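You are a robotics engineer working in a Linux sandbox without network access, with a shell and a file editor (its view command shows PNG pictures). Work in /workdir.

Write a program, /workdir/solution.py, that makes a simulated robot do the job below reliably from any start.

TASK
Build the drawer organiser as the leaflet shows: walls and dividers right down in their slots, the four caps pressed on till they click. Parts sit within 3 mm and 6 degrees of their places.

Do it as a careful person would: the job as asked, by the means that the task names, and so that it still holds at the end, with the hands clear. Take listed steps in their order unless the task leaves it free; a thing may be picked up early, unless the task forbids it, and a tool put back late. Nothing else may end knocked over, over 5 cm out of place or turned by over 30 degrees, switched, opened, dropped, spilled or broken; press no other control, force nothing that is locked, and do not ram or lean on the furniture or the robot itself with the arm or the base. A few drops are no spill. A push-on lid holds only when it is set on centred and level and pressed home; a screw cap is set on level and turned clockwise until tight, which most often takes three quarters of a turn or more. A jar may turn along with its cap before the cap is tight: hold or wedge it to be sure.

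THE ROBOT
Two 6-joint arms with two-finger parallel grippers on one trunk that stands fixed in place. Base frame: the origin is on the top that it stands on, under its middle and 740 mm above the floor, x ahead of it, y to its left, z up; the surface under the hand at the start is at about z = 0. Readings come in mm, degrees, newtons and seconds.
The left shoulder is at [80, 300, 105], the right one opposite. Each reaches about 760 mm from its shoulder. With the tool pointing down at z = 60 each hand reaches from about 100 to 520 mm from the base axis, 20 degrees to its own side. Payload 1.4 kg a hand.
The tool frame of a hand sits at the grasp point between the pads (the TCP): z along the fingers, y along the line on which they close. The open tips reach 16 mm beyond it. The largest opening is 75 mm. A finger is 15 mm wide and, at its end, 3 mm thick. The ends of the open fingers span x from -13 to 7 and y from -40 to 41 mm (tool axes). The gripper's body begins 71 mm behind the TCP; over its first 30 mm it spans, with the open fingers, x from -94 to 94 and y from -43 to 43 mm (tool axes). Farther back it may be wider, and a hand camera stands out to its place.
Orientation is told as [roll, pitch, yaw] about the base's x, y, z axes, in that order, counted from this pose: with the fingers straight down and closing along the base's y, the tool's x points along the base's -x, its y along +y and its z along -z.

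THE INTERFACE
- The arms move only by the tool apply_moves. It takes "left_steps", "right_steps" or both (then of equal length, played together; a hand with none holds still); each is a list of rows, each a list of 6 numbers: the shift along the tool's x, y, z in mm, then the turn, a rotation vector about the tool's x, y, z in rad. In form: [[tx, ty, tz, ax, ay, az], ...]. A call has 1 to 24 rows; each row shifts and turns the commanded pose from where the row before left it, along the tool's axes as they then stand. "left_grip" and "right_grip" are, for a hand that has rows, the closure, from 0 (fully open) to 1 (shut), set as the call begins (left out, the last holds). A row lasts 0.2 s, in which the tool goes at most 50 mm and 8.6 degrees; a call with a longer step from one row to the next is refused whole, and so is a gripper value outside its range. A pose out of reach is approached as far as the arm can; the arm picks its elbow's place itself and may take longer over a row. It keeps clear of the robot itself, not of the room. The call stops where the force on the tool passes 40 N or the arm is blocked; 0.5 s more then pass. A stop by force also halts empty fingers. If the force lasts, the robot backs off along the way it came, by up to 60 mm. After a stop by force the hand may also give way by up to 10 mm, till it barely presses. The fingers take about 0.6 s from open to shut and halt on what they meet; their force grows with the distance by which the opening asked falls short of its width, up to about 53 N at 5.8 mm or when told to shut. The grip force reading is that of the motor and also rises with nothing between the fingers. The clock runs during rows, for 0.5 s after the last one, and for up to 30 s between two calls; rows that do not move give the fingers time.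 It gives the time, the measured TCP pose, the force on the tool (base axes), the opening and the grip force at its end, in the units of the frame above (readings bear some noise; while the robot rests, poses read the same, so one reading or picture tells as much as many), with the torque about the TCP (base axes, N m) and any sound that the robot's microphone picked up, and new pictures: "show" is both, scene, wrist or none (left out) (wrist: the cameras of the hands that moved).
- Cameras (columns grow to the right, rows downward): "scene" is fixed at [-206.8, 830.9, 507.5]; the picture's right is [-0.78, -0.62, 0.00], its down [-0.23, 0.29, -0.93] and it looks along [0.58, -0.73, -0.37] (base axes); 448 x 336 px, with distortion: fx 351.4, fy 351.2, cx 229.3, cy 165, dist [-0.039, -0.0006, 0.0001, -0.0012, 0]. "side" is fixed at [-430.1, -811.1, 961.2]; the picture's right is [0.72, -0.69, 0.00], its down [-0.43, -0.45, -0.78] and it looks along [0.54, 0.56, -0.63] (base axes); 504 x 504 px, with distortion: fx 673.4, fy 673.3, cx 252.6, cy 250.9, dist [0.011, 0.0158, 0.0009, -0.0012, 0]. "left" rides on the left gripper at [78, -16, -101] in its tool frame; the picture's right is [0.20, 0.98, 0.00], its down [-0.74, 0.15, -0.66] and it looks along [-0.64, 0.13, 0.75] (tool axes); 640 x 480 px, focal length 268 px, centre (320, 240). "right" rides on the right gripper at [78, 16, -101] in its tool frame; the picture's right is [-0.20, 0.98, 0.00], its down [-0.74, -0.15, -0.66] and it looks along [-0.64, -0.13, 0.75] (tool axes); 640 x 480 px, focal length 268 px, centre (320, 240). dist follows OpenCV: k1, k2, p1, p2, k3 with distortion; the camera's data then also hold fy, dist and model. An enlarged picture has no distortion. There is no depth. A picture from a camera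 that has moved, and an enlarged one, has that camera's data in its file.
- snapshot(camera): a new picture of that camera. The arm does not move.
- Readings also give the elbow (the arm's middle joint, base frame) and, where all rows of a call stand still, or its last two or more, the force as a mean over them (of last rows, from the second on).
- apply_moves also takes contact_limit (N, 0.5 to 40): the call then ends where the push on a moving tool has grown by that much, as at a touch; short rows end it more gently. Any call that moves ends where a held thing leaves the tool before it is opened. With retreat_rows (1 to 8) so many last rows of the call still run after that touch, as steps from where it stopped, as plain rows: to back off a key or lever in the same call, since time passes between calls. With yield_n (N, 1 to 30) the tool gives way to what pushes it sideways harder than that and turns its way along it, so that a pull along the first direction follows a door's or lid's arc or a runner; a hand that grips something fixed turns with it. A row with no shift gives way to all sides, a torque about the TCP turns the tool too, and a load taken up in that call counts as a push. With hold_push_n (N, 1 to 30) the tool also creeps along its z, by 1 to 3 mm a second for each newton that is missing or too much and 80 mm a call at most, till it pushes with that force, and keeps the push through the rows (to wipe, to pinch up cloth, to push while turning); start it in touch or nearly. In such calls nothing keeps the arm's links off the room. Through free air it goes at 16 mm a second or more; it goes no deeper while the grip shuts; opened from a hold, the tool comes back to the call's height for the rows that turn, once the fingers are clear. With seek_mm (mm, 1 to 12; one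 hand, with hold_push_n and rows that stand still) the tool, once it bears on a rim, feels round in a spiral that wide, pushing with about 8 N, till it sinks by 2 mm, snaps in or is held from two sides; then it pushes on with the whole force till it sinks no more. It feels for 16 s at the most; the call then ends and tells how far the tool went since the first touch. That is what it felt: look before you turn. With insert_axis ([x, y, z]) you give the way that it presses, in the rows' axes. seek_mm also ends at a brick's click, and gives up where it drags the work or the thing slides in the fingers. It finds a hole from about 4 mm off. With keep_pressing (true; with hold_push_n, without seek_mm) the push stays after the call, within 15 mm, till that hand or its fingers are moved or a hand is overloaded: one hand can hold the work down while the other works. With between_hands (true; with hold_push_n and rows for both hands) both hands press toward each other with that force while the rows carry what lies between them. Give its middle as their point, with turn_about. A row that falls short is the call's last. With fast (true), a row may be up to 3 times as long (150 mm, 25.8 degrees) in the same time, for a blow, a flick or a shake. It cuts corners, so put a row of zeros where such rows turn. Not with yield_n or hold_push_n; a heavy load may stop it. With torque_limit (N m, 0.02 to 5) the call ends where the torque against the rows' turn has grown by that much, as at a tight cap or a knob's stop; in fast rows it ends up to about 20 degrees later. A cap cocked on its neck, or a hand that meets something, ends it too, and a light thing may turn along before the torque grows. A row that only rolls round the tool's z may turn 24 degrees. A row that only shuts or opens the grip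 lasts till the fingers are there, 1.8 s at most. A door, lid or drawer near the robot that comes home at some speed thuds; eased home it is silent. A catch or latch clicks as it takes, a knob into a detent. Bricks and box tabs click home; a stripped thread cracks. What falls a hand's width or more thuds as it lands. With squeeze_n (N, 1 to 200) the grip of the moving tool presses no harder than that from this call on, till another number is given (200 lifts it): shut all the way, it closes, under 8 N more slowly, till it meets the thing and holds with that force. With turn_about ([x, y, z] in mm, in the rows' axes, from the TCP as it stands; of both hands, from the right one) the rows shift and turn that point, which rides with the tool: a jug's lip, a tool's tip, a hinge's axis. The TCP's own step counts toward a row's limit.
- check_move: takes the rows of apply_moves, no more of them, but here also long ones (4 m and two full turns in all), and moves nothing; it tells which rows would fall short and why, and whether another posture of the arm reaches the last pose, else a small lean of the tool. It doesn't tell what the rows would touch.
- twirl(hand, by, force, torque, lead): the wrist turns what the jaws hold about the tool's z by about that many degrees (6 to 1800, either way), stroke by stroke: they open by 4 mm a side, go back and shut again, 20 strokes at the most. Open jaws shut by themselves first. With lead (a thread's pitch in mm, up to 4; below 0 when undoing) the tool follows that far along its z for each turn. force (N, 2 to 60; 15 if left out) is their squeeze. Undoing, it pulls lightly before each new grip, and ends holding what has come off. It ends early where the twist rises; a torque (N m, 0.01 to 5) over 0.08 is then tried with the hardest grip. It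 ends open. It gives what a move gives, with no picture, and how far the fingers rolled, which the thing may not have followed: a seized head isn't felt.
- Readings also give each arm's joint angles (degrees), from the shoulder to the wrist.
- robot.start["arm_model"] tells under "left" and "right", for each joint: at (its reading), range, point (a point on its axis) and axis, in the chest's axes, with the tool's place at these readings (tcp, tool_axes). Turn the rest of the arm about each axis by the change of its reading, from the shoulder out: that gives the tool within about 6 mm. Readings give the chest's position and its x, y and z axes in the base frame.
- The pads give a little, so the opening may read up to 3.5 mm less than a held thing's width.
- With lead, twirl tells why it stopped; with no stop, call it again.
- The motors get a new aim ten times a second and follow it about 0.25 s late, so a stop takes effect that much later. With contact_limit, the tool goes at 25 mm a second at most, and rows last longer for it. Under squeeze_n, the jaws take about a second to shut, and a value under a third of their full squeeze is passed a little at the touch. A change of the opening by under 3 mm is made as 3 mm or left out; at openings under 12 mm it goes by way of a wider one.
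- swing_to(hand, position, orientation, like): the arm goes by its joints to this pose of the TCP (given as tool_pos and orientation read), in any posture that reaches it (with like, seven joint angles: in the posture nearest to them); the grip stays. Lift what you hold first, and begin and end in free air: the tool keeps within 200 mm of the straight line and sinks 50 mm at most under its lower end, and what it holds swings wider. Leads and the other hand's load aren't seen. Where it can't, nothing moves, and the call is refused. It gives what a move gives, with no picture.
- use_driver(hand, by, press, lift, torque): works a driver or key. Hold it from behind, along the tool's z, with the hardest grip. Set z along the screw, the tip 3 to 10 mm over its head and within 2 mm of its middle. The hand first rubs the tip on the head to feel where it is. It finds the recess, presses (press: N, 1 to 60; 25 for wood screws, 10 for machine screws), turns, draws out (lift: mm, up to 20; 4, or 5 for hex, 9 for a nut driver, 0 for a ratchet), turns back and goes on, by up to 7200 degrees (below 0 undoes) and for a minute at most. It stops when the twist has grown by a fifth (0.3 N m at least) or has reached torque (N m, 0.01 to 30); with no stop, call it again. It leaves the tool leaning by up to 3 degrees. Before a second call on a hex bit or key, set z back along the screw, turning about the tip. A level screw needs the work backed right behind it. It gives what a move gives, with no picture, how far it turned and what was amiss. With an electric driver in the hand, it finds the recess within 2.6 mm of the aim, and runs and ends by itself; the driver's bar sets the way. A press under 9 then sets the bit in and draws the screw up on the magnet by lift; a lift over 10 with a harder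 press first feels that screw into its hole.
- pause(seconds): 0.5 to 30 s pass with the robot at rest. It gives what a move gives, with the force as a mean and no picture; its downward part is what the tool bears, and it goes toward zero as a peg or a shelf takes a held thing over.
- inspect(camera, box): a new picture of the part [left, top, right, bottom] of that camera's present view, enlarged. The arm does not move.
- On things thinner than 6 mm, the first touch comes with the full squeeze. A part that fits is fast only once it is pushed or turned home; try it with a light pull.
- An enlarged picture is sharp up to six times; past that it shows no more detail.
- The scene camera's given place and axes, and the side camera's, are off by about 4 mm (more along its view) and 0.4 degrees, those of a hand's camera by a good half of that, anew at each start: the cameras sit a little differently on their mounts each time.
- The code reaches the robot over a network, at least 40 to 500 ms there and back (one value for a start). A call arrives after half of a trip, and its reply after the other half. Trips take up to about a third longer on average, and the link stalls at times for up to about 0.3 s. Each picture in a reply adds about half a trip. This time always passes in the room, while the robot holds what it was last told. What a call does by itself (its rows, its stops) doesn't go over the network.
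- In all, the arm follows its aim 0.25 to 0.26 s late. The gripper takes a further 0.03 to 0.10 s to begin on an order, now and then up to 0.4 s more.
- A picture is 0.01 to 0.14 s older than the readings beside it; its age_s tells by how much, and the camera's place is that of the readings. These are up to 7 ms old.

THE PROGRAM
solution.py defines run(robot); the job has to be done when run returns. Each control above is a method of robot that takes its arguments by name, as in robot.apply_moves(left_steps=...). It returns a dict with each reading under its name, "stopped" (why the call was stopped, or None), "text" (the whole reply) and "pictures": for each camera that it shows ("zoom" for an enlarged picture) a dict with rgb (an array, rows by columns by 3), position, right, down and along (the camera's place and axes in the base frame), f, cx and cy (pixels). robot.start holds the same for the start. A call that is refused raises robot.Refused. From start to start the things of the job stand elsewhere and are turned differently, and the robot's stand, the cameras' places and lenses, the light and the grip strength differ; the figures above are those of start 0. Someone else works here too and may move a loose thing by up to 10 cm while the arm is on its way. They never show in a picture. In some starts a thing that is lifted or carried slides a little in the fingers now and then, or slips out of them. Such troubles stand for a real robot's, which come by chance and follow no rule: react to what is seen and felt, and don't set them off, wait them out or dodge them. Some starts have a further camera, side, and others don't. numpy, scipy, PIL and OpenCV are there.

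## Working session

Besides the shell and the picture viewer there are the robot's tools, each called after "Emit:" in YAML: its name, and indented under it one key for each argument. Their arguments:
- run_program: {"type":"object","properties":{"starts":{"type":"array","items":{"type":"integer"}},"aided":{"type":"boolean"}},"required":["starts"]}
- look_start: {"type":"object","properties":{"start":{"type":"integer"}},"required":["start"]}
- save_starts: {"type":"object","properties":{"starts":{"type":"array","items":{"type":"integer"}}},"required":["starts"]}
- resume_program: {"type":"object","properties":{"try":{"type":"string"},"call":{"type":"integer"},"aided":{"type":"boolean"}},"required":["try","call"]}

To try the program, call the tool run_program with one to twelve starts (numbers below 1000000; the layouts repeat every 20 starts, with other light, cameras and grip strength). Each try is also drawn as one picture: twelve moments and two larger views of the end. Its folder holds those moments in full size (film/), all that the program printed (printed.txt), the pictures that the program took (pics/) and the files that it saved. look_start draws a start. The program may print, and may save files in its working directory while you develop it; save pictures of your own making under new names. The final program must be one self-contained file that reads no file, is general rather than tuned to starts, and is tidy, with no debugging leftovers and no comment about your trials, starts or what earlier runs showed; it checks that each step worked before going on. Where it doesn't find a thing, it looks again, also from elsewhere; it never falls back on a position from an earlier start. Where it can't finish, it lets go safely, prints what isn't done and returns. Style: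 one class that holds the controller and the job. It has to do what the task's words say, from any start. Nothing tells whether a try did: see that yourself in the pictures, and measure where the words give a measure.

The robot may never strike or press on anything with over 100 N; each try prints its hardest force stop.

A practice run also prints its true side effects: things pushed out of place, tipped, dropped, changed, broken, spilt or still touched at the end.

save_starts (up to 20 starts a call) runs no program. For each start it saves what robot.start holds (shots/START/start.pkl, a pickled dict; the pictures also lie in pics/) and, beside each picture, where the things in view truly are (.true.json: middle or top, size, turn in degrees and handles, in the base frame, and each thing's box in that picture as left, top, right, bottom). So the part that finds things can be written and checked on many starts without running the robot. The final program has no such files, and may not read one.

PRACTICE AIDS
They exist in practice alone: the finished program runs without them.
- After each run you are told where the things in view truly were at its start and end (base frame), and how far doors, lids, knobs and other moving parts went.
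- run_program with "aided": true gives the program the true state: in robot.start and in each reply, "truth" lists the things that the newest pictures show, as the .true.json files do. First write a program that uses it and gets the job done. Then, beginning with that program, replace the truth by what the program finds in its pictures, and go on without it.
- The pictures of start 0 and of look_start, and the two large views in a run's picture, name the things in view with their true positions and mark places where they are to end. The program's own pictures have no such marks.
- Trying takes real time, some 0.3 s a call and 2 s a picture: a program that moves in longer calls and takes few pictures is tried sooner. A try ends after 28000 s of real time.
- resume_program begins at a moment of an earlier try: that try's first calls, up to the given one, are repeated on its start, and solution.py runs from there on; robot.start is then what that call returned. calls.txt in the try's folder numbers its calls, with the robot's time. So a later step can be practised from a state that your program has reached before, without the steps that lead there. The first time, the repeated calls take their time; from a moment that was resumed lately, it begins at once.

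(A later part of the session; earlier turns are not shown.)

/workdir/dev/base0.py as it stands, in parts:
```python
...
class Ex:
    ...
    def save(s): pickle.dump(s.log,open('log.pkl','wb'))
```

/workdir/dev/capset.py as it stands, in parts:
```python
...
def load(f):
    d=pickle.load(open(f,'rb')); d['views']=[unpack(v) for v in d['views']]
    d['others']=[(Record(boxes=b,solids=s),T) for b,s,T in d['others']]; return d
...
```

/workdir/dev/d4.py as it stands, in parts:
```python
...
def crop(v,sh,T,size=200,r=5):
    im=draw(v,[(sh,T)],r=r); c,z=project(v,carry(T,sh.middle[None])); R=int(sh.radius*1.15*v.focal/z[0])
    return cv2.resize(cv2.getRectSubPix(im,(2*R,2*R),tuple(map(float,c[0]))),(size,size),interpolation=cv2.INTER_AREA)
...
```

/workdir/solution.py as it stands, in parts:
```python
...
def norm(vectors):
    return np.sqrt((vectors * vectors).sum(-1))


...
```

View /workdir/dev/mont.png

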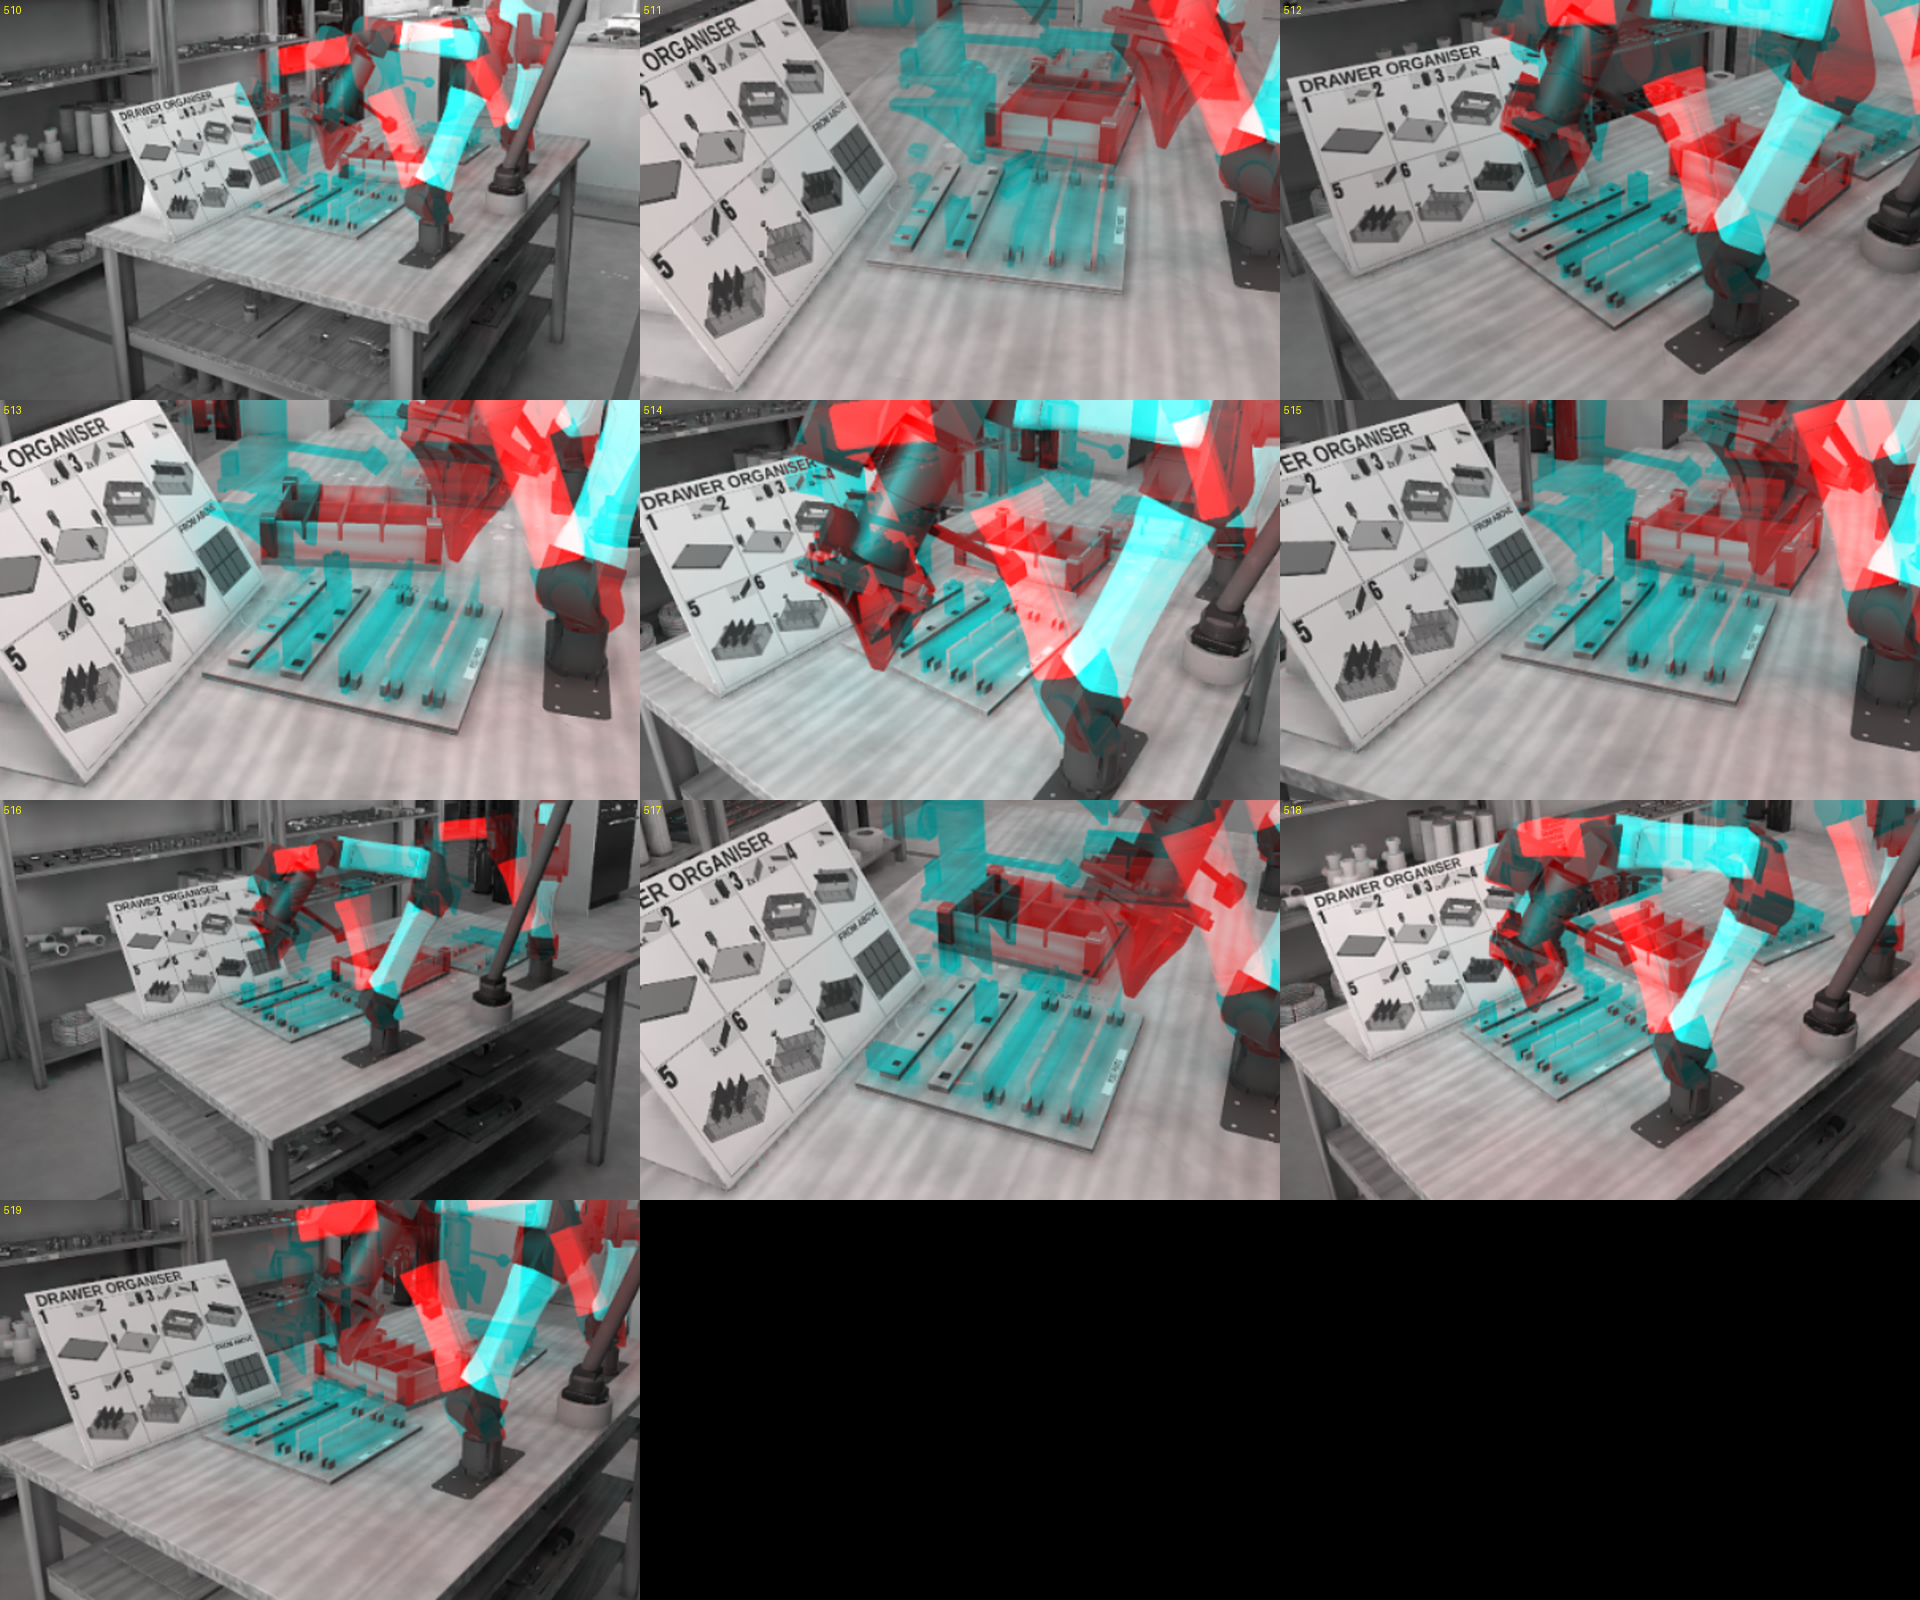

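View /workdir/dev/end_059.png

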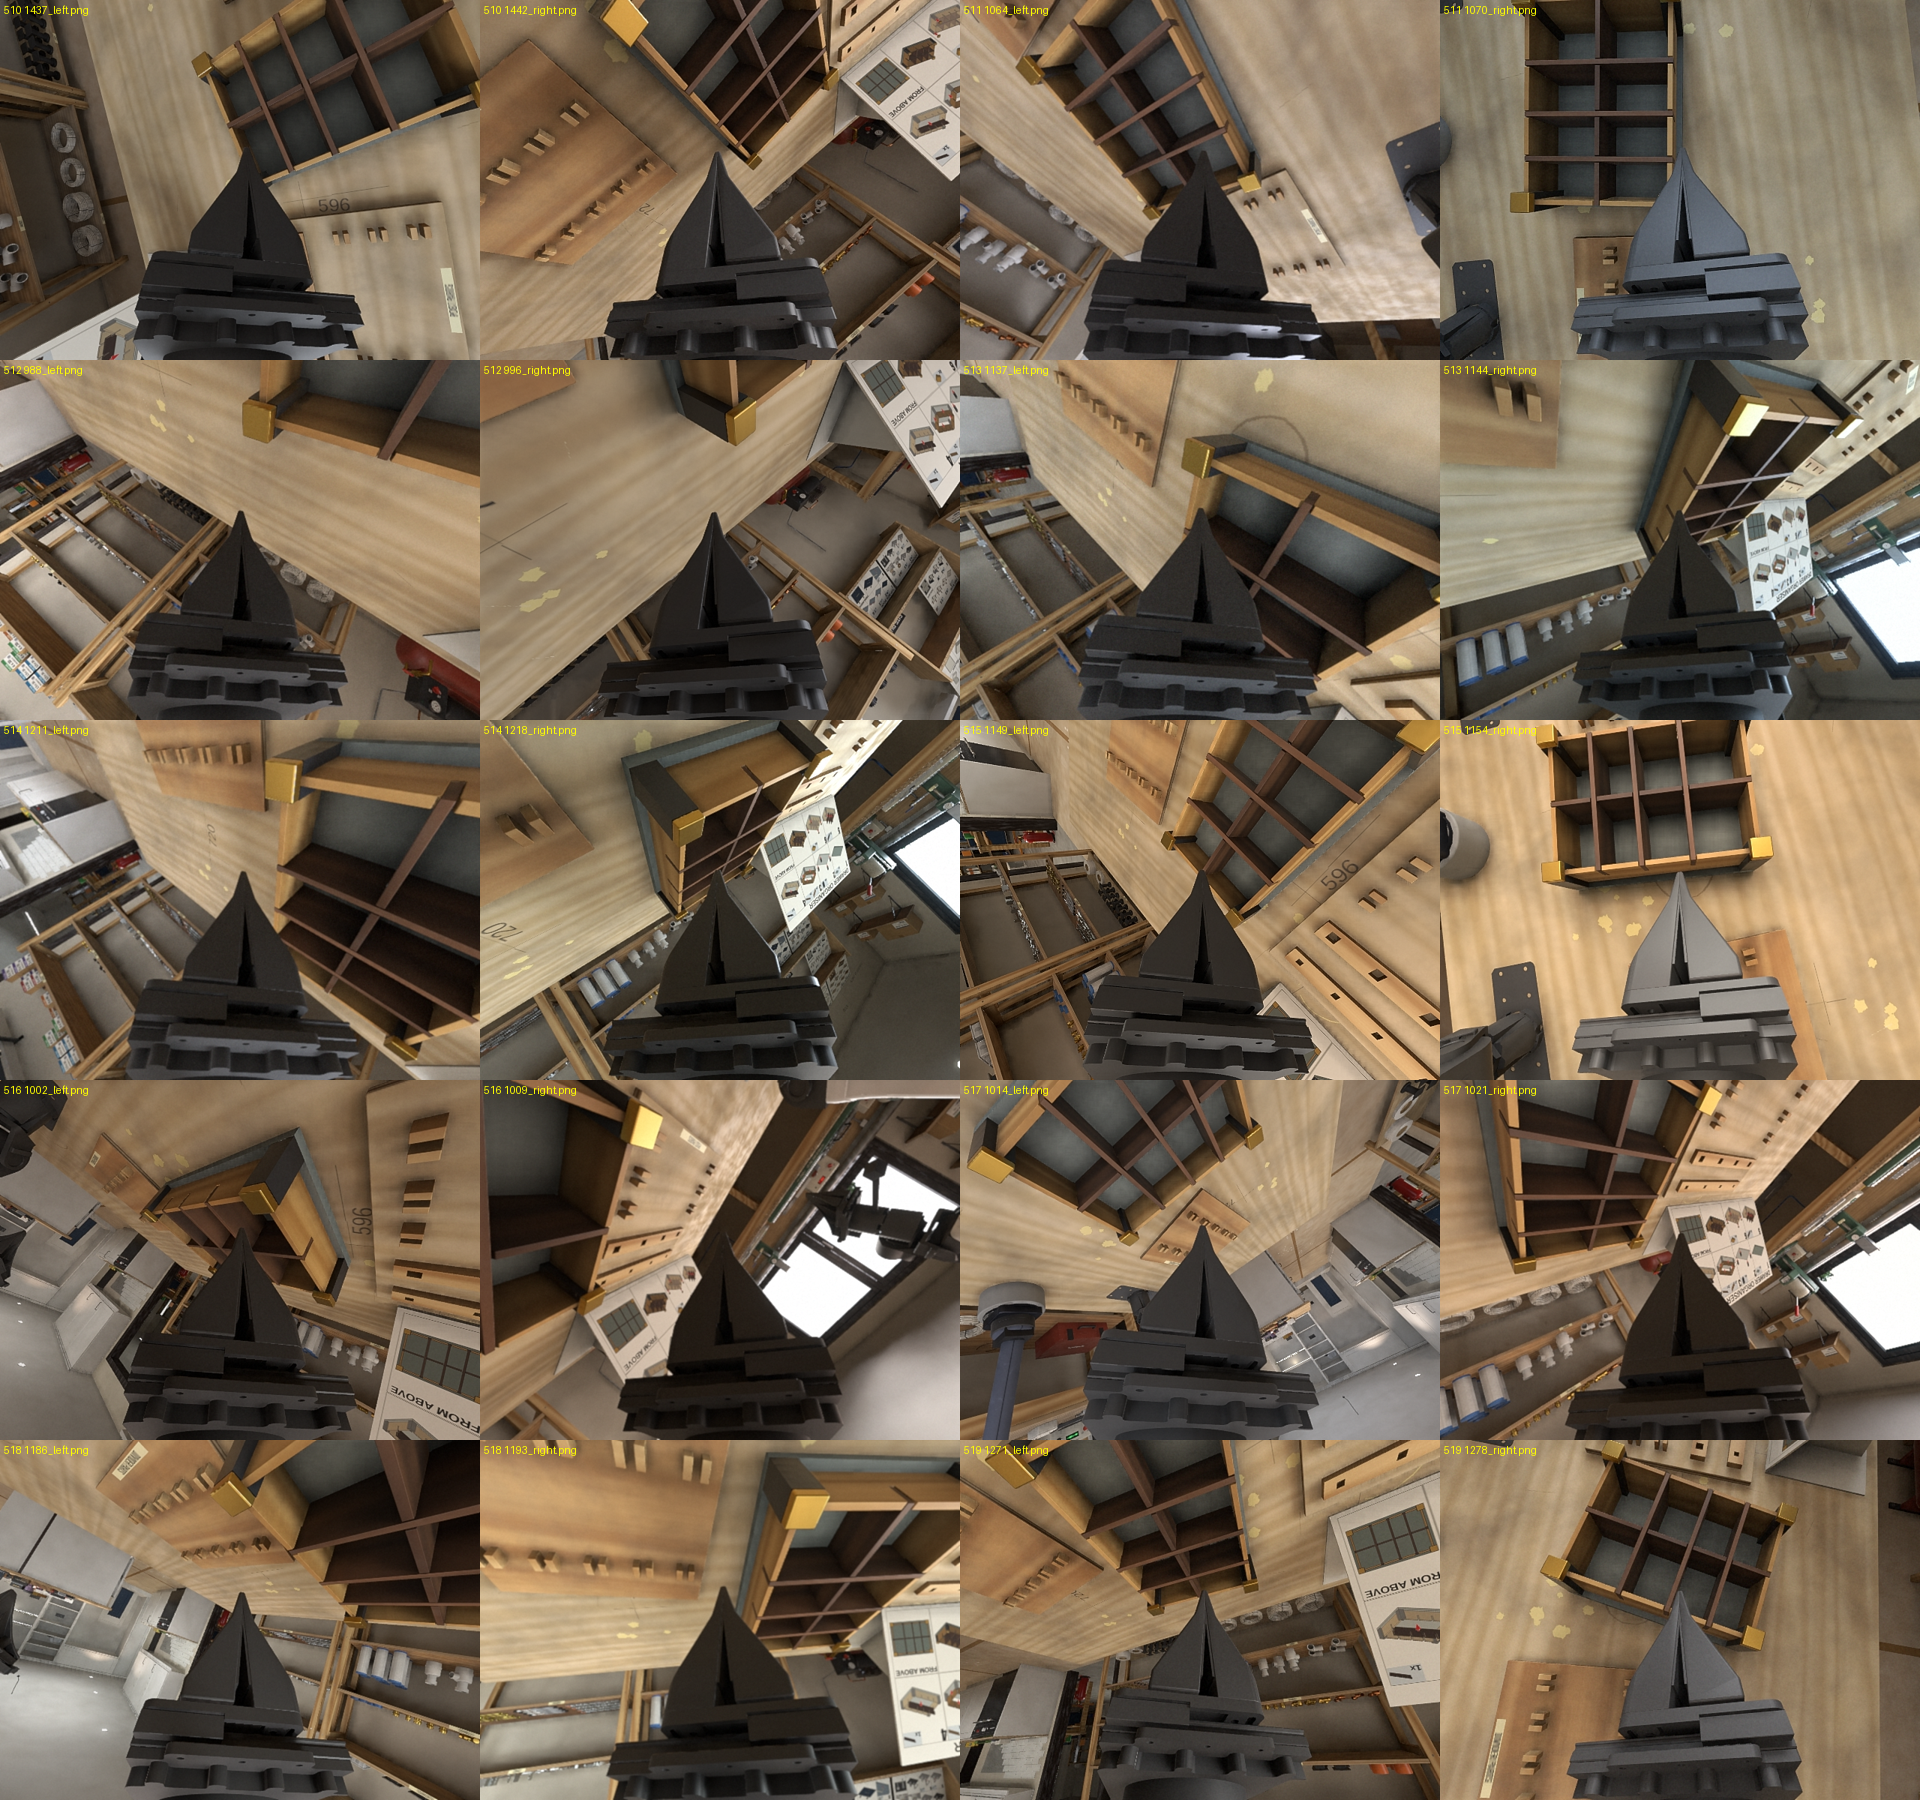

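```bash
cd /workdir/dev; cat > cap4.py <<'EOF'
import sys,glob,os,json,numpy as np
from PIL import Image, ImageDraw
run=sys.argv[1]; want=eval(sys.argv[2]); S=190; N=4
out=Image.new('RGB',(S*N*2+20,S*((len(want)+1)//2)))
for k,(s,(x,y)) in enumerate(want.items()):
    d=f'/workdir/runs/{run}_start{s}'; fs=sorted(glob.glob(d+'/pics/*.json'),key=lambda f:-int(os.path.basename(f).split('_')[0])); n=0; seen=[]
    for f in fs[:22]:
        j=json.load(open(f)); w=np.array([x,y,70])-j['position']; z=w@j['along']
        if z<50 or any(np.linalg.norm(np.array(j['position'])-p)<5 for p in seen): continue
        u,v=j['cx']+j['f']*(w@j['right'])/z,j['cy']+j['f']*(w@j['down'])/z
        if not(20<u<620 and 15<v<460) or ('zoom' not in f and v>215 and abs(u-320)<(v-190)*.9): continue
        r=j['f']*48/z; im=Image.open(f[:-4]+'png').convert('RGB').crop(tuple(np.int32([u-r,v-r,u+r,v+r]))).resize((S,S),Image.LANCZOS)
        im=Image.fromarray(np.uint8(255*(np.array(im)/255)**.7)); ImageDraw.Draw(im).text((2,2),f'{s} '+os.path.basename(f)[:-5]+' -%d'%fs.index(f),fill=(0,255,0))
        out.paste(im,(k%2*(S*N+20)+n*S,k//2*S)); n+=1; seen.append(np.array(j['position']))
        if n==N: break
out.save('mont.png')
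EOF
python3 cap4.py 059 "{510:(229,-219),511:(394,-139),512:(393,77),513:(536,-47),514:(530,-51),515:(458,51),516:(264,-135),517:(307,149),518:(553,63),519:(510,-56)}"; cmp ../solution.py final_059.py && echo same
```

```text
same
```

View /workdir/dev/mont.png

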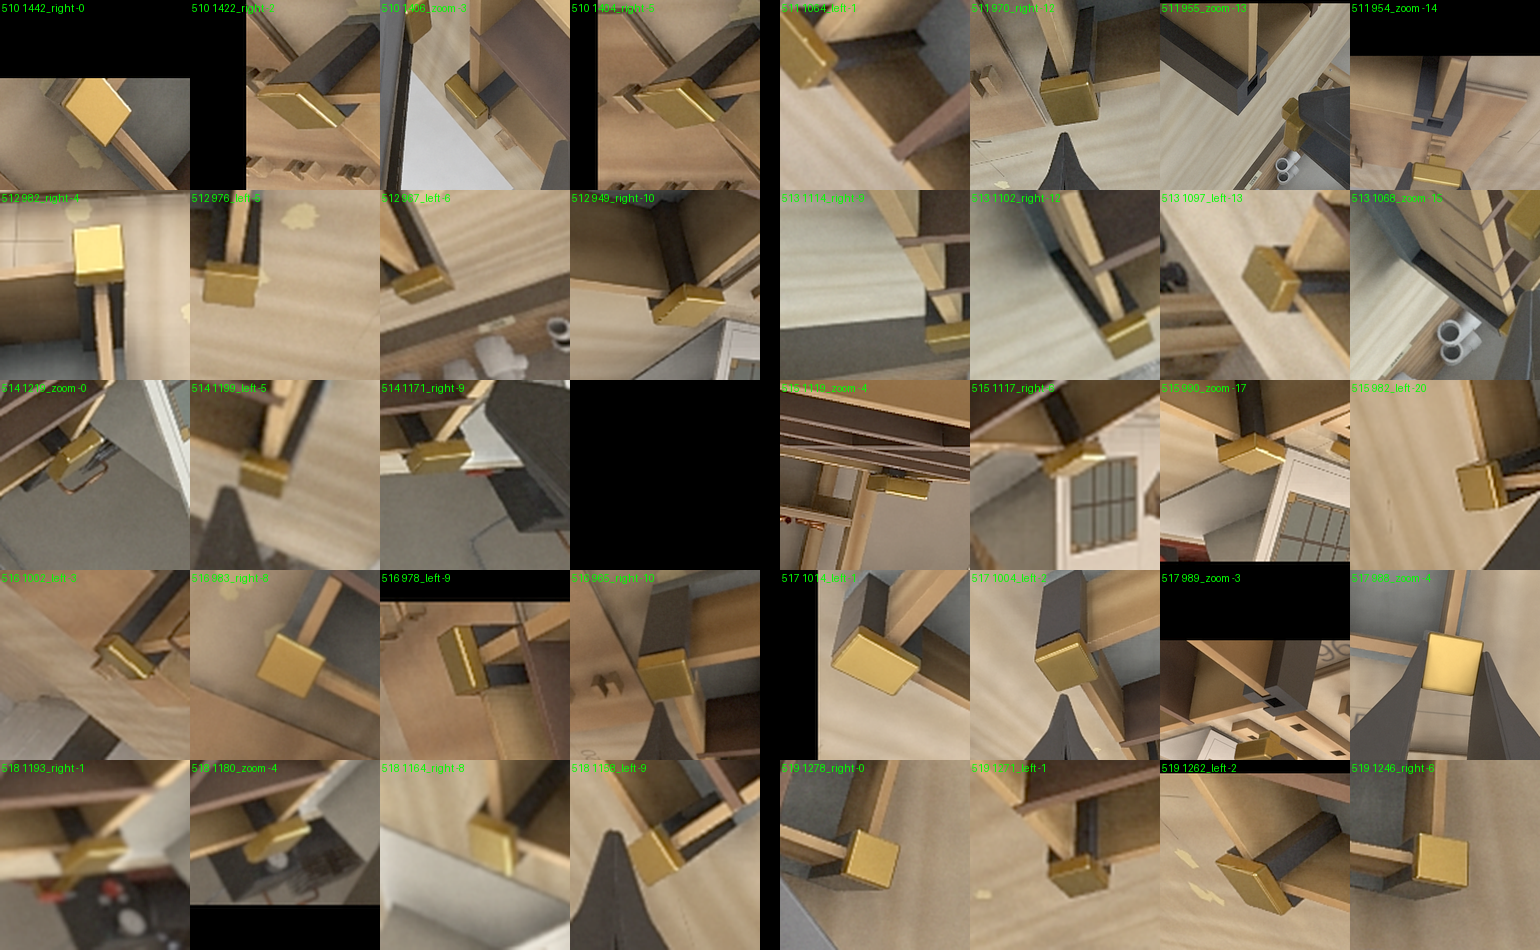

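Emit:
run_program:
  starts: [520,521,522,523,524,525,526,527,528,529]
  aided: false

```text
start 520: the program ran to its end; ended at 1784 s after 1151 calls; force stops 0; side effects: none; picture: runs/060_start520/film.png
truly, at the start (base frame, mm): organiser bottom middle [310.0, -68.0, 6.0], turned -1.0 degrees; corner post middle [377.0, 328.0, 41.0], turned -166.0 degrees; corner post middle [435.0, 96.0, 32.0], turned 102.0 degrees; corner post middle [405.0, 224.0, 41.0], turned -90.0 degrees; corner post middle [375.0, 130.0, 41.0], turned -27.0 degrees; long organiser wall middle [248.0, 255.0, 37.0], turned -90.0 degrees; short organiser wall middle [353.0, -248.0, 37.0], turned -11.0 degrees; long organiser wall middle [294.0, 255.0, 37.0], turned -90.0 degrees; short organiser wall middle [344.0, -295.0, 37.0], turned -11.0 degrees; long divider middle [340.0, 255.0, 37.0], turned -90.0 degrees; cross divider middle [335.0, -342.0, 37.0], turned -11.0 degrees; cross divider middle [326.0, -389.0, 37.0], turned -11.0 degrees; cross divider middle [317.0, -436.0, 37.0], turned -11.0 degrees; post cap middle [438.0, 359.0, 18.0], turned 39.0 degrees; post cap middle [470.0, 286.0, 19.0], turned -90.0 degrees; post cap middle [470.0, 224.0, 19.0], turned -90.0 degrees
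truly, at the end (base frame, mm): organiser bottom middle [310.0, -68.0, 6.0], turned -1.0 degrees; corner post middle [185.0, -153.0, 35.0], turned -1.0 degrees; corner post middle [431.0, -157.0, 35.0], turned 89.0 degrees; corner post middle [188.0, 23.0, 35.0], turned -91.0 degrees; corner post middle [434.0, 18.0, 35.0], turned 179.0 degrees; long organiser wall middle [311.0, 21.0, 40.0], turned -1.0 degrees; short organiser wall middle [433.0, -69.0, 40.0], turned 89.0 degrees; long organiser wall middle [309.0, -155.0, 40.0], turned -1.0 degrees; short organiser wall middle [187.0, -65.0, 40.0], turned 89.0 degrees; long divider middle [310.0, -67.0, 40.0], turned -1.0 degrees; cross divider middle [356.0, -68.0, 40.0], turned 89.0 degrees; cross divider middle [294.0, -67.0, 40.0], turned 89.0 degrees; cross divider middle [240.0, -66.0, 40.0], turned 89.0 degrees; post cap middle [434.0, 18.0, 68.0], turned -1.0 degrees; post cap middle [431.0, -157.0, 68.0], turned -1.0 degrees; post cap middle [185.0, -153.0, 68.0], turned -91.0 degrees
The organiser is built.

start 521: the program ran to its end; ended at 1440 s after 1054 calls; force stops 0; side effects: none; picture: runs/060_start521/film.png
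truly, at the start (base frame, mm): organiser bottom middle [351.0, 23.0, 6.0], turned -177.0 degrees; corner post middle [405.0, 448.0, 41.0], turned -90.0 degrees; corner post middle [390.0, 201.0, 32.0], turned -43.0 degrees; corner post middle [405.0, 324.0, 41.0], turned -90.0 degrees; corner post middle [405.0, 262.0, 41.0], turned -90.0 degrees; long organiser wall middle [248.0, 355.0, 37.0], turned -90.0 degrees; short organiser wall middle [335.0, -160.0, 37.0], turned 0.0 degrees; long organiser wall middle [294.0, 355.0, 37.0], turned -90.0 degrees; short organiser wall middle [335.0, -208.0, 37.0], turned 0.0 degrees; long divider middle [340.0, 355.0, 37.0], turned -90.0 degrees; cross divider middle [335.0, -256.0, 37.0], turned 0.0 degrees; cross divider middle [334.0, -304.0, 37.0], turned 0.0 degrees; cross divider middle [334.0, -352.0, 37.0], turned 0.0 degrees; post cap middle [496.0, 455.0, 18.0], turned -170.0 degrees; post cap middle [431.0, 376.0, 18.0], turned 86.0 degrees; post cap middle [470.0, 324.0, 19.0], turned -90.0 degrees
truly, at the end (base frame, mm): organiser bottom middle [351.0, 23.0, 6.0], turned -177.0 degrees; corner post middle [223.0, 104.0, 35.0], turned -87.0 degrees; corner post middle [469.0, 118.0, 35.0], turned -176.0 degrees; corner post middle [479.0, -58.0, 35.0], turned 93.0 degrees; corner post middle [233.0, -72.0, 35.0], turned 3.0 degrees; long organiser wall middle [356.0, -65.0, 40.0], turned -177.0 degrees; short organiser wall middle [474.0, 30.0, 40.0], turned -87.0 degrees; long organiser wall middle [346.0, 111.0, 40.0], turned -177.0 degrees; short organiser wall middle [228.0, 15.0, 40.0], turned 93.0 degrees; long divider middle [351.0, 22.0, 40.0], turned -177.0 degrees; cross divider middle [421.0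, 26.0, 40.0], turned 93.0 degrees; cross divider middle [367.0, 23.0, 40.0], turned 93.0 degrees; cross divider middle [305.0, 20.0, 40.0], turned 93.0 degrees; post cap middle [479.0, -58.0, 68.0], turned -177.0 degrees; post cap middle [233.0, -72.0, 68.0], turned 3.0 degrees; post cap middle [223.0, 104.0, 68.0], turned 4.0 degrees
The organiser is built.

start 522: the program ran to its end; ended at 1924 s after 1102 calls; force stops 0; side effects: none; picture: runs/060_start522/film.png
truly, at the start (base frame, mm): organiser bottom middle [325.0, 47.0, 6.0], turned 91.0 degrees; corner post middle [405.0, 448.0, 41.0], turned -90.0 degrees; corner post middle [470.0, 234.0, 41.0], turned -148.0 degrees; corner post middle [369.0, 308.0, 38.0], turned -5.0 degrees; corner post middle [384.0, 166.0, 24.0], turned 30.0 degrees; long organiser wall middle [248.0, 355.0, 37.0], turned -90.0 degrees; short organiser wall middle [283.0, -167.0, 37.0], turned 4.0 degrees; long organiser wall middle [294.0, 355.0, 37.0], turned -90.0 degrees; short organiser wall middle [286.0, -214.0, 37.0], turned 4.0 degrees; long divider middle [338.0, 355.0, 37.0], turned -90.0 degrees; cross divider middle [289.0, -262.0, 37.0], turned 4.0 degrees; cross divider middle [293.0, -310.0, 37.0], turned 4.0 degrees; cross divider middle [296.0, -358.0, 37.0], turned 4.0 degrees; post cap middle [470.0, 448.0, 19.0], turned -90.0 degrees; post cap middle [446.0, 361.0, 17.0], turned 33.0 degrees; post cap middle [494.0, 306.0, 17.0], turned 55.0 degrees
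truly, at the end (base frame, mm): organiser bottom middle [325.0, 47.0, 6.0], turned 91.0 degrees; corner post middle [240.0, -77.0, 35.0], turned 1.0 degrees; corner post middle [411.0, 172.0, 35.0], turned -179.0 degrees; corner post middle [234.0, 169.0, 35.0], turned -89.0 degrees; corner post middle [416.0, -74.0, 35.0], turned 91.0 degrees; long organiser wall middle [413.0, 49.0, 40.0], turned 91.0 degrees; short organiser wall middle [328.0, -76.0, 40.0], turned 1.0 degrees; long organiser wall middle [237.0, 46.0, 40.0], turned 91.0 degrees; short organiser wall middle [322.0, 171.0, 40.0], turned 1.0 degrees; long divider middle [325.0, 47.0, 40.0], turned 91.0 degrees; cross divider middle [325.0, 31.0, 40.0], turned 1.0 degrees; cross divider middle [326.0, -23.0, 40.0], turned 1.0 degrees; cross divider middle [324.0, 93.0, 40.0], turned 1.0 degrees; post cap middle [416.0, -74.0, 68.0], turned 1.0 degrees; post cap middle [411.0, 172.0, 68.0], turned 91.0 degrees; post cap middle [240.0, -77.0, 68.0], turned 91.0 degrees
The organiser is built.

start 523: the program ran to its end; ended at 1608 s after 991 calls; force stops 0; side effects: none; picture: runs/060_start523/film.png
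truly, at the start (base frame, mm): organiser bottom middle [360.0, -50.0, 6.0], turned -90.0 degrees; corner post middle [398.0, 350.0, 41.0], turned -93.0 degrees; corner post middle [524.0, 85.0, 32.0], turned -73.0 degrees; corner post middle [392.0, 226.0, 41.0], turned -93.0 degrees; corner post middle [389.0, 164.0, 41.0], turned -93.0 degrees; long organiser wall middle [237.0, 265.0, 37.0], turned -93.0 degrees; short organiser wall middle [322.0, -244.0, 37.0], turned -7.0 degrees; long organiser wall middle [283.0, 263.0, 37.0], turned -93.0 degrees; short organiser wall middle [316.0, -292.0, 37.0], turned -7.0 degrees; long divider middle [329.0, 260.0, 37.0], turned -93.0 degrees; cross divider middle [310.0, -339.0, 37.0], turned -7.0 degrees; cross divider middle [304.0, -387.0, 37.0], turned -7.0 degrees; cross divider middle [298.0, -435.0, 37.0], turned -7.0 degrees; post cap middle [463.0, 347.0, 19.0], turned -93.0 degrees; post cap middle [434.0, 277.0, 18.0], turned -80.0 degrees; post cap middle [481.0, 227.0, 17.0], turned 2.0 degrees
truly, at the end (base frame, mm): organiser bottom middle [360.0, -50.0, 6.0], turned -90.0 degrees; corner post middle [448.0, -173.0, 35.0], turned 90.0 degrees; corner post middle [448.0, 73.0, 35.0], turned 180.0 degrees; corner post middle [272.0, -173.0, 35.0], turned 0.0 degrees; corner post middle [272.0, 73.0, 35.0], turned -90.0 degrees; long organiser wall middle [448.0, -51.0, 40.0], turned -90.0 degrees; short organiser wall middle [361.0, 73.0, 40.0], turned 0.0 degrees; long organiser wall middle [272.0, -51.0, 40.0], turned -90.0 degrees; short organiser wall middle [360.0, -173.0, 40.0], turned 0.0 degrees; long divider middle [360.0, -51.0, 40.0], turned -90.0 degrees; cross divider middle [360.0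, 20.0, 40.0], turned 0.0 degrees; cross divider middle [360.0, -35.0, 40.0], turned 0.0 degrees; cross divider middle [360.0, -97.0, 40.0], turned 0.0 degrees; post cap middle [448.0, 73.0, 68.0], turned -90.0 degrees; post cap middle [272.0, -173.0, 68.0], turned -180.0 degrees; post cap middle [272.0, 73.0, 68.0], turned 0.0 degrees
The organiser is built.

start 524: the program ran to its end; ended at 1967 s after 1056 calls; force stops 0; side effects: none; picture: runs/060_start524/film.png
truly, at the start (base frame, mm): organiser bottom middle [371.0, -158.0, 6.0], turned -1.0 degrees; corner post middle [355.0, 248.0, 41.0], turned -90.0 degrees; corner post middle [355.0, 186.0, 41.0], turned -90.0 degrees; corner post middle [393.0, 7.0, 18.0], turned 29.0 degrees; corner post middle [319.0, 56.0, 37.0], turned 90.0 degrees; long organiser wall middle [198.0, 155.0, 37.0], turned -90.0 degrees; short organiser wall middle [239.0, -365.0, 37.0], turned 5.0 degrees; long organiser wall middle [244.0, 155.0, 37.0], turned -90.0 degrees; short organiser wall middle [243.0, -412.0, 37.0], turned 5.0 degrees; long divider middle [288.0, 155.0, 37.0], turned -90.0 degrees; cross divider middle [247.0, -460.0, 37.0], turned 5.0 degrees; cross divider middle [250.0, -508.0, 37.0], turned 5.0 degrees; cross divider middle [254.0, -556.0, 37.0], turned 5.0 degrees; post cap middle [451.0, 240.0, 18.0], turned 85.0 degrees; post cap middle [420.0, 186.0, 19.0], turned -90.0 degrees; post cap middle [383.0, 136.0, 18.0], turned 122.0 degrees
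truly, at the end (base frame, mm): organiser bottom middle [371.0, -157.0, 6.0], turned -1.0 degrees; corner post middle [496.0, -72.0, 35.0], turned 179.0 degrees; corner post middle [492.0, -249.0, 35.0], turned 89.0 degrees; corner post middle [250.0, -66.0, 35.0], turned -91.0 degrees; corner post middle [246.0, -243.0, 35.0], turned -1.0 degrees; long organiser wall middle [373.0, -69.0, 40.0], turned 179.0 degrees; short organiser wall middle [494.0, -160.0, 40.0], turned -91.0 degrees; long organiser wall middle [369.0, -246.0, 40.0], turned 179.0 degrees; short organiser wall middle [248.0, -155.0, 40.0], turned 89.0 degrees; long divider middle [371.0, -158.0, 40.0], turned 179.0 degrees; cross divider middle [441.0, -159.0, 40.0], turned -91.0 degrees; cross divider middle [387.0, -158.0, 40.0], turned 89.0 degrees; cross divider middle [325.0, -157.0, 40.0], turned 88.0 degrees; post cap middle [246.0, -243.0, 68.0], turned -1.0 degrees; post cap middle [250.0, -66.0, 68.0], turned 179.0 degrees; post cap middle [496.0, -72.0, 68.0], turned 89.0 degrees
The organiser is built.

start 525: the program ran to its end; ended at 1747 s after 1060 calls; force stops 0; side effects: none; picture: runs/060_start525/film.png
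truly, at the start (base frame, mm): organiser bottom middle [393.0, 20.0, 6.0], turned -176.0 degrees; corner post middle [405.0, 448.0, 41.0], turned -90.0 degrees; corner post middle [405.0, 386.0, 41.0], turned -90.0 degrees; corner post middle [443.0, 232.0, 41.0], turned 159.0 degrees; corner post middle [438.0, 280.0, 41.0], turned -21.0 degrees; long organiser wall middle [248.0, 355.0, 37.0], turned -90.0 degrees; short organiser wall middle [341.0, -155.0, 37.0], turned 4.0 degrees; long organiser wall middle [294.0, 355.0, 37.0], turned -90.0 degrees; short organiser wall middle [344.0, -203.0, 37.0], turned 4.0 degrees; long divider middle [340.0, 355.0, 37.0], turned -90.0 degrees; cross divider middle [347.0, -251.0, 37.0], turned 4.0 degrees; cross divider middle [351.0, -298.0, 37.0], turned 4.0 degrees; cross divider middle [354.0, -346.0, 37.0], turned 4.0 degrees; post cap middle [470.0, 448.0, 19.0], turned -90.0 degrees; post cap middle [501.0, 386.0, 18.0], turned 59.0 degrees; post cap middle [527.0, 277.0, 15.0], turned 97.0 degrees
truly, at the end (base frame, mm): organiser bottom middle [393.0, 20.0, 6.0], turned -176.0 degrees; corner post middle [264.0, 98.0, 35.0], turned -86.0 degrees; corner post middle [277.0, -77.0, 35.0], turned 4.0 degrees; corner post middle [523.0, -59.0, 35.0], turned 94.0 degrees; corner post middle [509.0, 116.0, 35.0], turned -175.0 degrees; long organiser wall middle [399.0, -69.0, 40.0], turned -176.0 degrees; short organiser wall middle [516.0, 29.0, 40.0], turned -86.0 degrees; long organiser wall middle [386.0, 107.0, 40.0], turned -176.0 degrees; short organiser wall middle [271.0, 10.0, 40.0], turned 94.0 degrees; long divider middle [393.0, 19.0, 40.0], turned -176.0 degrees; cross divider middle [463.0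, 24.0, 40.0], turned 94.0 degrees; cross divider middle [409.0, 20.0, 40.0], turned 94.0 degrees; cross divider middle [347.0, 15.0, 40.0], turned 94.0 degrees; post cap middle [277.0, -77.0, 68.0], turned -176.0 degrees; post cap middle [523.0, -59.0, 68.0], turned 94.0 degrees; post cap middle [264.0, 98.0, 68.0], turned 94.0 degrees
The organiser is built.

start 526: the program ran to its end; ended at 1906 s after 1152 calls; force stops 0; side effects: none; picture: runs/060_start526/film.png
truly, at the start (base frame, mm): organiser bottom middle [355.0, -167.0, 6.0], turned 3.0 degrees; corner post middle [405.0, 248.0, 41.0], turned -90.0 degrees; corner post middle [405.0, 186.0, 41.0], turned -90.0 degrees; corner post middle [365.0, 93.0, 21.0], turned 18.0 degrees; corner post middle [455.0, -7.0, 12.0], turned 60.0 degrees; long organiser wall middle [248.0, 155.0, 37.0], turned -90.0 degrees; short organiser wall middle [282.0, -345.0, 37.0], turned 10.0 degrees; long organiser wall middle [294.0, 155.0, 37.0], turned -90.0 degrees; short organiser wall middle [290.0, -392.0, 37.0], turned 10.0 degrees; long divider middle [340.0, 155.0, 37.0], turned -90.0 degrees; cross divider middle [298.0, -440.0, 37.0], turned 10.0 degrees; cross divider middle [307.0, -487.0, 37.0], turned 10.0 degrees; cross divider middle [315.0, -534.0, 37.0], turned 10.0 degrees; post cap middle [470.0, 248.0, 19.0], turned -90.0 degrees; post cap middle [433.0, 146.0, 17.0], turned -8.0 degrees; post cap middle [470.0, 124.0, 19.0], turned -90.0 degrees
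truly, at the end (base frame, mm): organiser bottom middle [356.0, -167.0, 6.0], turned 3.0 degrees; corner post middle [483.0, -249.0, 35.0], turned 93.0 degrees; corner post middle [474.0, -73.0, 35.0], turned -177.0 degrees; corner post middle [228.0, -86.0, 35.0], turned -87.0 degrees; corner post middle [237.0, -261.0, 35.0], turned 3.0 degrees; long organiser wall middle [351.0, -79.0, 40.0], turned -177.0 degrees; short organiser wall middle [478.0, -161.0, 40.0], turned 93.0 degrees; long organiser wall middle [360.0, -255.0, 40.0], turned -177.0 degrees; short organiser wall middle [233.0, -173.0, 40.0], turned 93.0 degrees; long divider middle [355.0, -167.0, 40.0], turned -177.0 degrees; cross divider middle [425.0, -163.0, 40.0], turned 93.0 degrees; cross divider middle [371.0, -166.0, 40.0], turned 93.0 degrees; cross divider middle [309.0, -169.0, 40.0], turned 93.0 degrees; post cap middle [483.0, -249.0, 68.0], turned 3.0 degrees; post cap middle [474.0, -73.0, 68.0], turned 3.0 degrees; post cap middle [237.0, -261.0, 68.0], turned 3.0 degrees
The organiser is built.

start 527: the program ran to its end; ended at 2115 s after 1274 calls; force stops 0; side effects: none; picture: runs/060_start527/film.png
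truly, at the start (base frame, mm): organiser bottom middle [440.0, 56.0, 6.0], turned 89.0 degrees; corner post middle [405.0, 448.0, 41.0], turned -90.0 degrees; corner post middle [405.0, 386.0, 41.0], turned -90.0 degrees; corner post middle [405.0, 324.0, 41.0], turned -90.0 degrees; corner post middle [405.0, 262.0, 41.0], turned -90.0 degrees; long organiser wall middle [248.0, 355.0, 37.0], turned -90.0 degrees; short organiser wall middle [333.0, -158.0, 37.0], turned 12.0 degrees; long organiser wall middle [294.0, 355.0, 37.0], turned -90.0 degrees; short organiser wall middle [343.0, -205.0, 37.0], turned 12.0 degrees; long divider middle [340.0, 355.0, 37.0], turned -90.0 degrees; cross divider middle [352.0, -252.0, 37.0], turned 12.0 degrees; cross divider middle [362.0, -299.0, 37.0], turned 12.0 degrees; cross divider middle [372.0, -346.0, 37.0], turned 12.0 degrees; post cap middle [451.0, 465.0, 18.0], turned 60.0 degrees; post cap middle [500.0, 370.0, 18.0], turned -62.0 degrees; post cap middle [470.0, 324.0, 19.0], turned -90.0 degrees
truly, at the end (base frame, mm): organiser bottom middle [440.0, 56.0, 6.0], turned 89.0 degrees; corner post middle [355.0, 181.0, 35.0], turned -91.0 degrees; corner post middle [530.0, 177.0, 35.0], turned 179.0 degrees; corner post middle [526.0, -69.0, 35.0], turned 89.0 degrees; corner post middle [350.0, -66.0, 35.0], turned -1.0 degrees; long organiser wall middle [528.0, 55.0, 40.0], turned 89.0 degrees; short organiser wall middle [437.0, -67.0, 40.0], turned -1.0 degrees; long organiser wall middle [352.0, 57.0, 40.0], turned 89.0 degrees; short organiser wall middle [442.0, 179.0, 40.0], turned 179.0 degrees; long divider middle [440.0, 56.0, 40.0], turned 89.0 degrees; cross divider middle [438.0,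 -14.0, 40.0], turned -1.0 degrees; cross divider middle [439.0, 40.0, 40.0], turned -1.0 degrees; cross divider middle [441.0, 102.0, 40.0], turned -1.0 degrees; post cap middle [355.0, 181.0, 68.0], turned 178.0 degrees; post cap middle [530.0, 177.0, 68.0], turned -91.0 degrees; post cap middle [350.0, -66.0, 68.0], turned 178.0 degrees
The organiser is built.

start 528: the program ran to its end; ended at 1858 s after 1039 calls; force stops 0; side effects: none; picture: runs/060_start528/film.png
truly, at the start (base frame, mm): organiser bottom middle [374.0, -148.0, 6.0], turned -172.0 degrees; corner post middle [405.0, 298.0, 41.0], turned -90.0 degrees; corner post middle [535.0, 49.0, 32.0], turned 177.0 degrees; corner post middle [372.0, 183.0, 41.0], turned 11.0 degrees; corner post middle [377.0, 127.0, 41.0], turned 93.0 degrees; long organiser wall middle [248.0, 205.0, 37.0], turned -90.0 degrees; short organiser wall middle [294.0, -315.0, 37.0], turned -4.0 degrees; long organiser wall middle [294.0, 205.0, 37.0], turned -90.0 degrees; short organiser wall middle [291.0, -363.0, 37.0], turned -4.0 degrees; long divider middle [340.0, 205.0, 37.0], turned -90.0 degrees; cross divider middle [288.0, -410.0, 37.0], turned -4.0 degrees; cross divider middle [285.0, -458.0, 37.0], turned -4.0 degrees; cross divider middle [282.0, -506.0, 37.0], turned -4.0 degrees; post cap middle [502.0, 299.0, 18.0], turned 73.0 degrees; post cap middle [431.0, 241.0, 17.0], turned 69.0 degrees; post cap middle [470.0, 174.0, 19.0], turned -90.0 degrees
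truly, at the end (base frame, mm): organiser bottom middle [374.0, -148.0, 6.0], turned -172.0 degrees; corner post middle [239.0, -79.0, 35.0], turned -82.0 degrees; corner post middle [483.0, -43.0, 35.0], turned -171.0 degrees; corner post middle [265.0, -253.0, 35.0], turned 8.0 degrees; corner post middle [509.0, -217.0, 35.0], turned 99.0 degrees; long organiser wall middle [361.0, -61.0, 40.0], turned -171.0 degrees; short organiser wall middle [252.0, -167.0, 40.0], turned 98.0 degrees; long organiser wall middle [387.0, -235.0, 40.0], turned -171.0 degrees; short organiser wall middle [496.0, -130.0, 40.0], turned -82.0 degrees; long divider middle [375.0, -149.0, 40.0], turned -171.0 degrees; cross divider middle [444.0, -138.0, 40.0], turned 98.0 degrees; cross divider middle [390.0, -146.0, 40.0], turned 98.0 degrees; cross divider middle [329.0, -155.0, 40.0], turned 99.0 degrees; post cap middle [509.0, -217.0, 68.0], turned 9.0 degrees; post cap middle [483.0, -43.0, 68.0], turned 8.0 degrees; post cap middle [239.0, -79.0, 68.0], turned -171.0 degrees
The organiser is built.

start 529: the program ran to its end; ended at 2215 s after 1144 calls; force stops 0; side effects: none; picture: runs/060_start529/film.png
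truly, at the start (base frame, mm): organiser bottom middle [325.0, -61.0, 6.0], turned -92.0 degrees; corner post middle [372.0, 363.0, 41.0], turned 8.0 degrees; corner post middle [405.0, 286.0, 41.0], turned -90.0 degrees; corner post middle [405.0, 224.0, 41.0], turned -90.0 degrees; corner post middle [462.0, 67.0, 12.0], turned 39.0 degrees; long organiser wall middle [248.0, 255.0, 37.0], turned -90.0 degrees; short organiser wall middle [338.0, -267.0, 37.0], turned -6.0 degrees; long organiser wall middle [294.0, 255.0, 37.0], turned -90.0 degrees; short organiser wall middle [332.0, -315.0, 37.0], turned -6.0 degrees; long divider middle [340.0, 255.0, 37.0], turned -90.0 degrees; cross divider middle [327.0, -363.0, 37.0], turned -6.0 degrees; cross divider middle [322.0, -411.0, 37.0], turned -6.0 degrees; cross divider middle [317.0, -458.0, 37.0], turned -6.0 degrees; post cap middle [470.0, 348.0, 19.0], turned -90.0 degrees; post cap middle [470.0, 286.0, 19.0], turned -90.0 degrees; post cap middle [470.0, 224.0, 19.0], turned -90.0 degrees
truly, at the end (base frame, mm): organiser bottom middle [325.0, -61.0, 6.0], turned -92.0 degrees; corner post middle [232.0, -180.0, 35.0], turned -2.0 degrees; corner post middle [408.0, -187.0, 35.0], turned 88.0 degrees; corner post middle [418.0, 59.0, 35.0], turned 178.0 degrees; corner post middle [242.0, 65.0, 35.0], turned -92.0 degrees; long organiser wall middle [413.0, -65.0, 40.0], turned -92.0 degrees; short organiser wall middle [320.0, -184.0, 40.0], turned -2.0 degrees; long organiser wall middle [237.0, -58.0, 40.0], turned -92.0 degrees; short organiser wall middle [330.0, 62.0, 40.0], turned -2.0 degrees; long divider middle [325.0, -62.0, 40.0], turned -92.0 degrees; cross divider middle [326.0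, -45.0, 40.0], turned -2.0 degrees; cross divider middle [328.0, 9.0, 40.0], turned -2.0 degrees; cross divider middle [324.0, -107.0, 40.0], turned -2.0 degrees; post cap middle [232.0, -180.0, 68.0], turned 88.0 degrees; post cap middle [408.0, -187.0, 68.0], turned -2.0 degrees; post cap middle [242.0, 65.0, 68.0], turned 178.0 degrees
The organiser is built.
```

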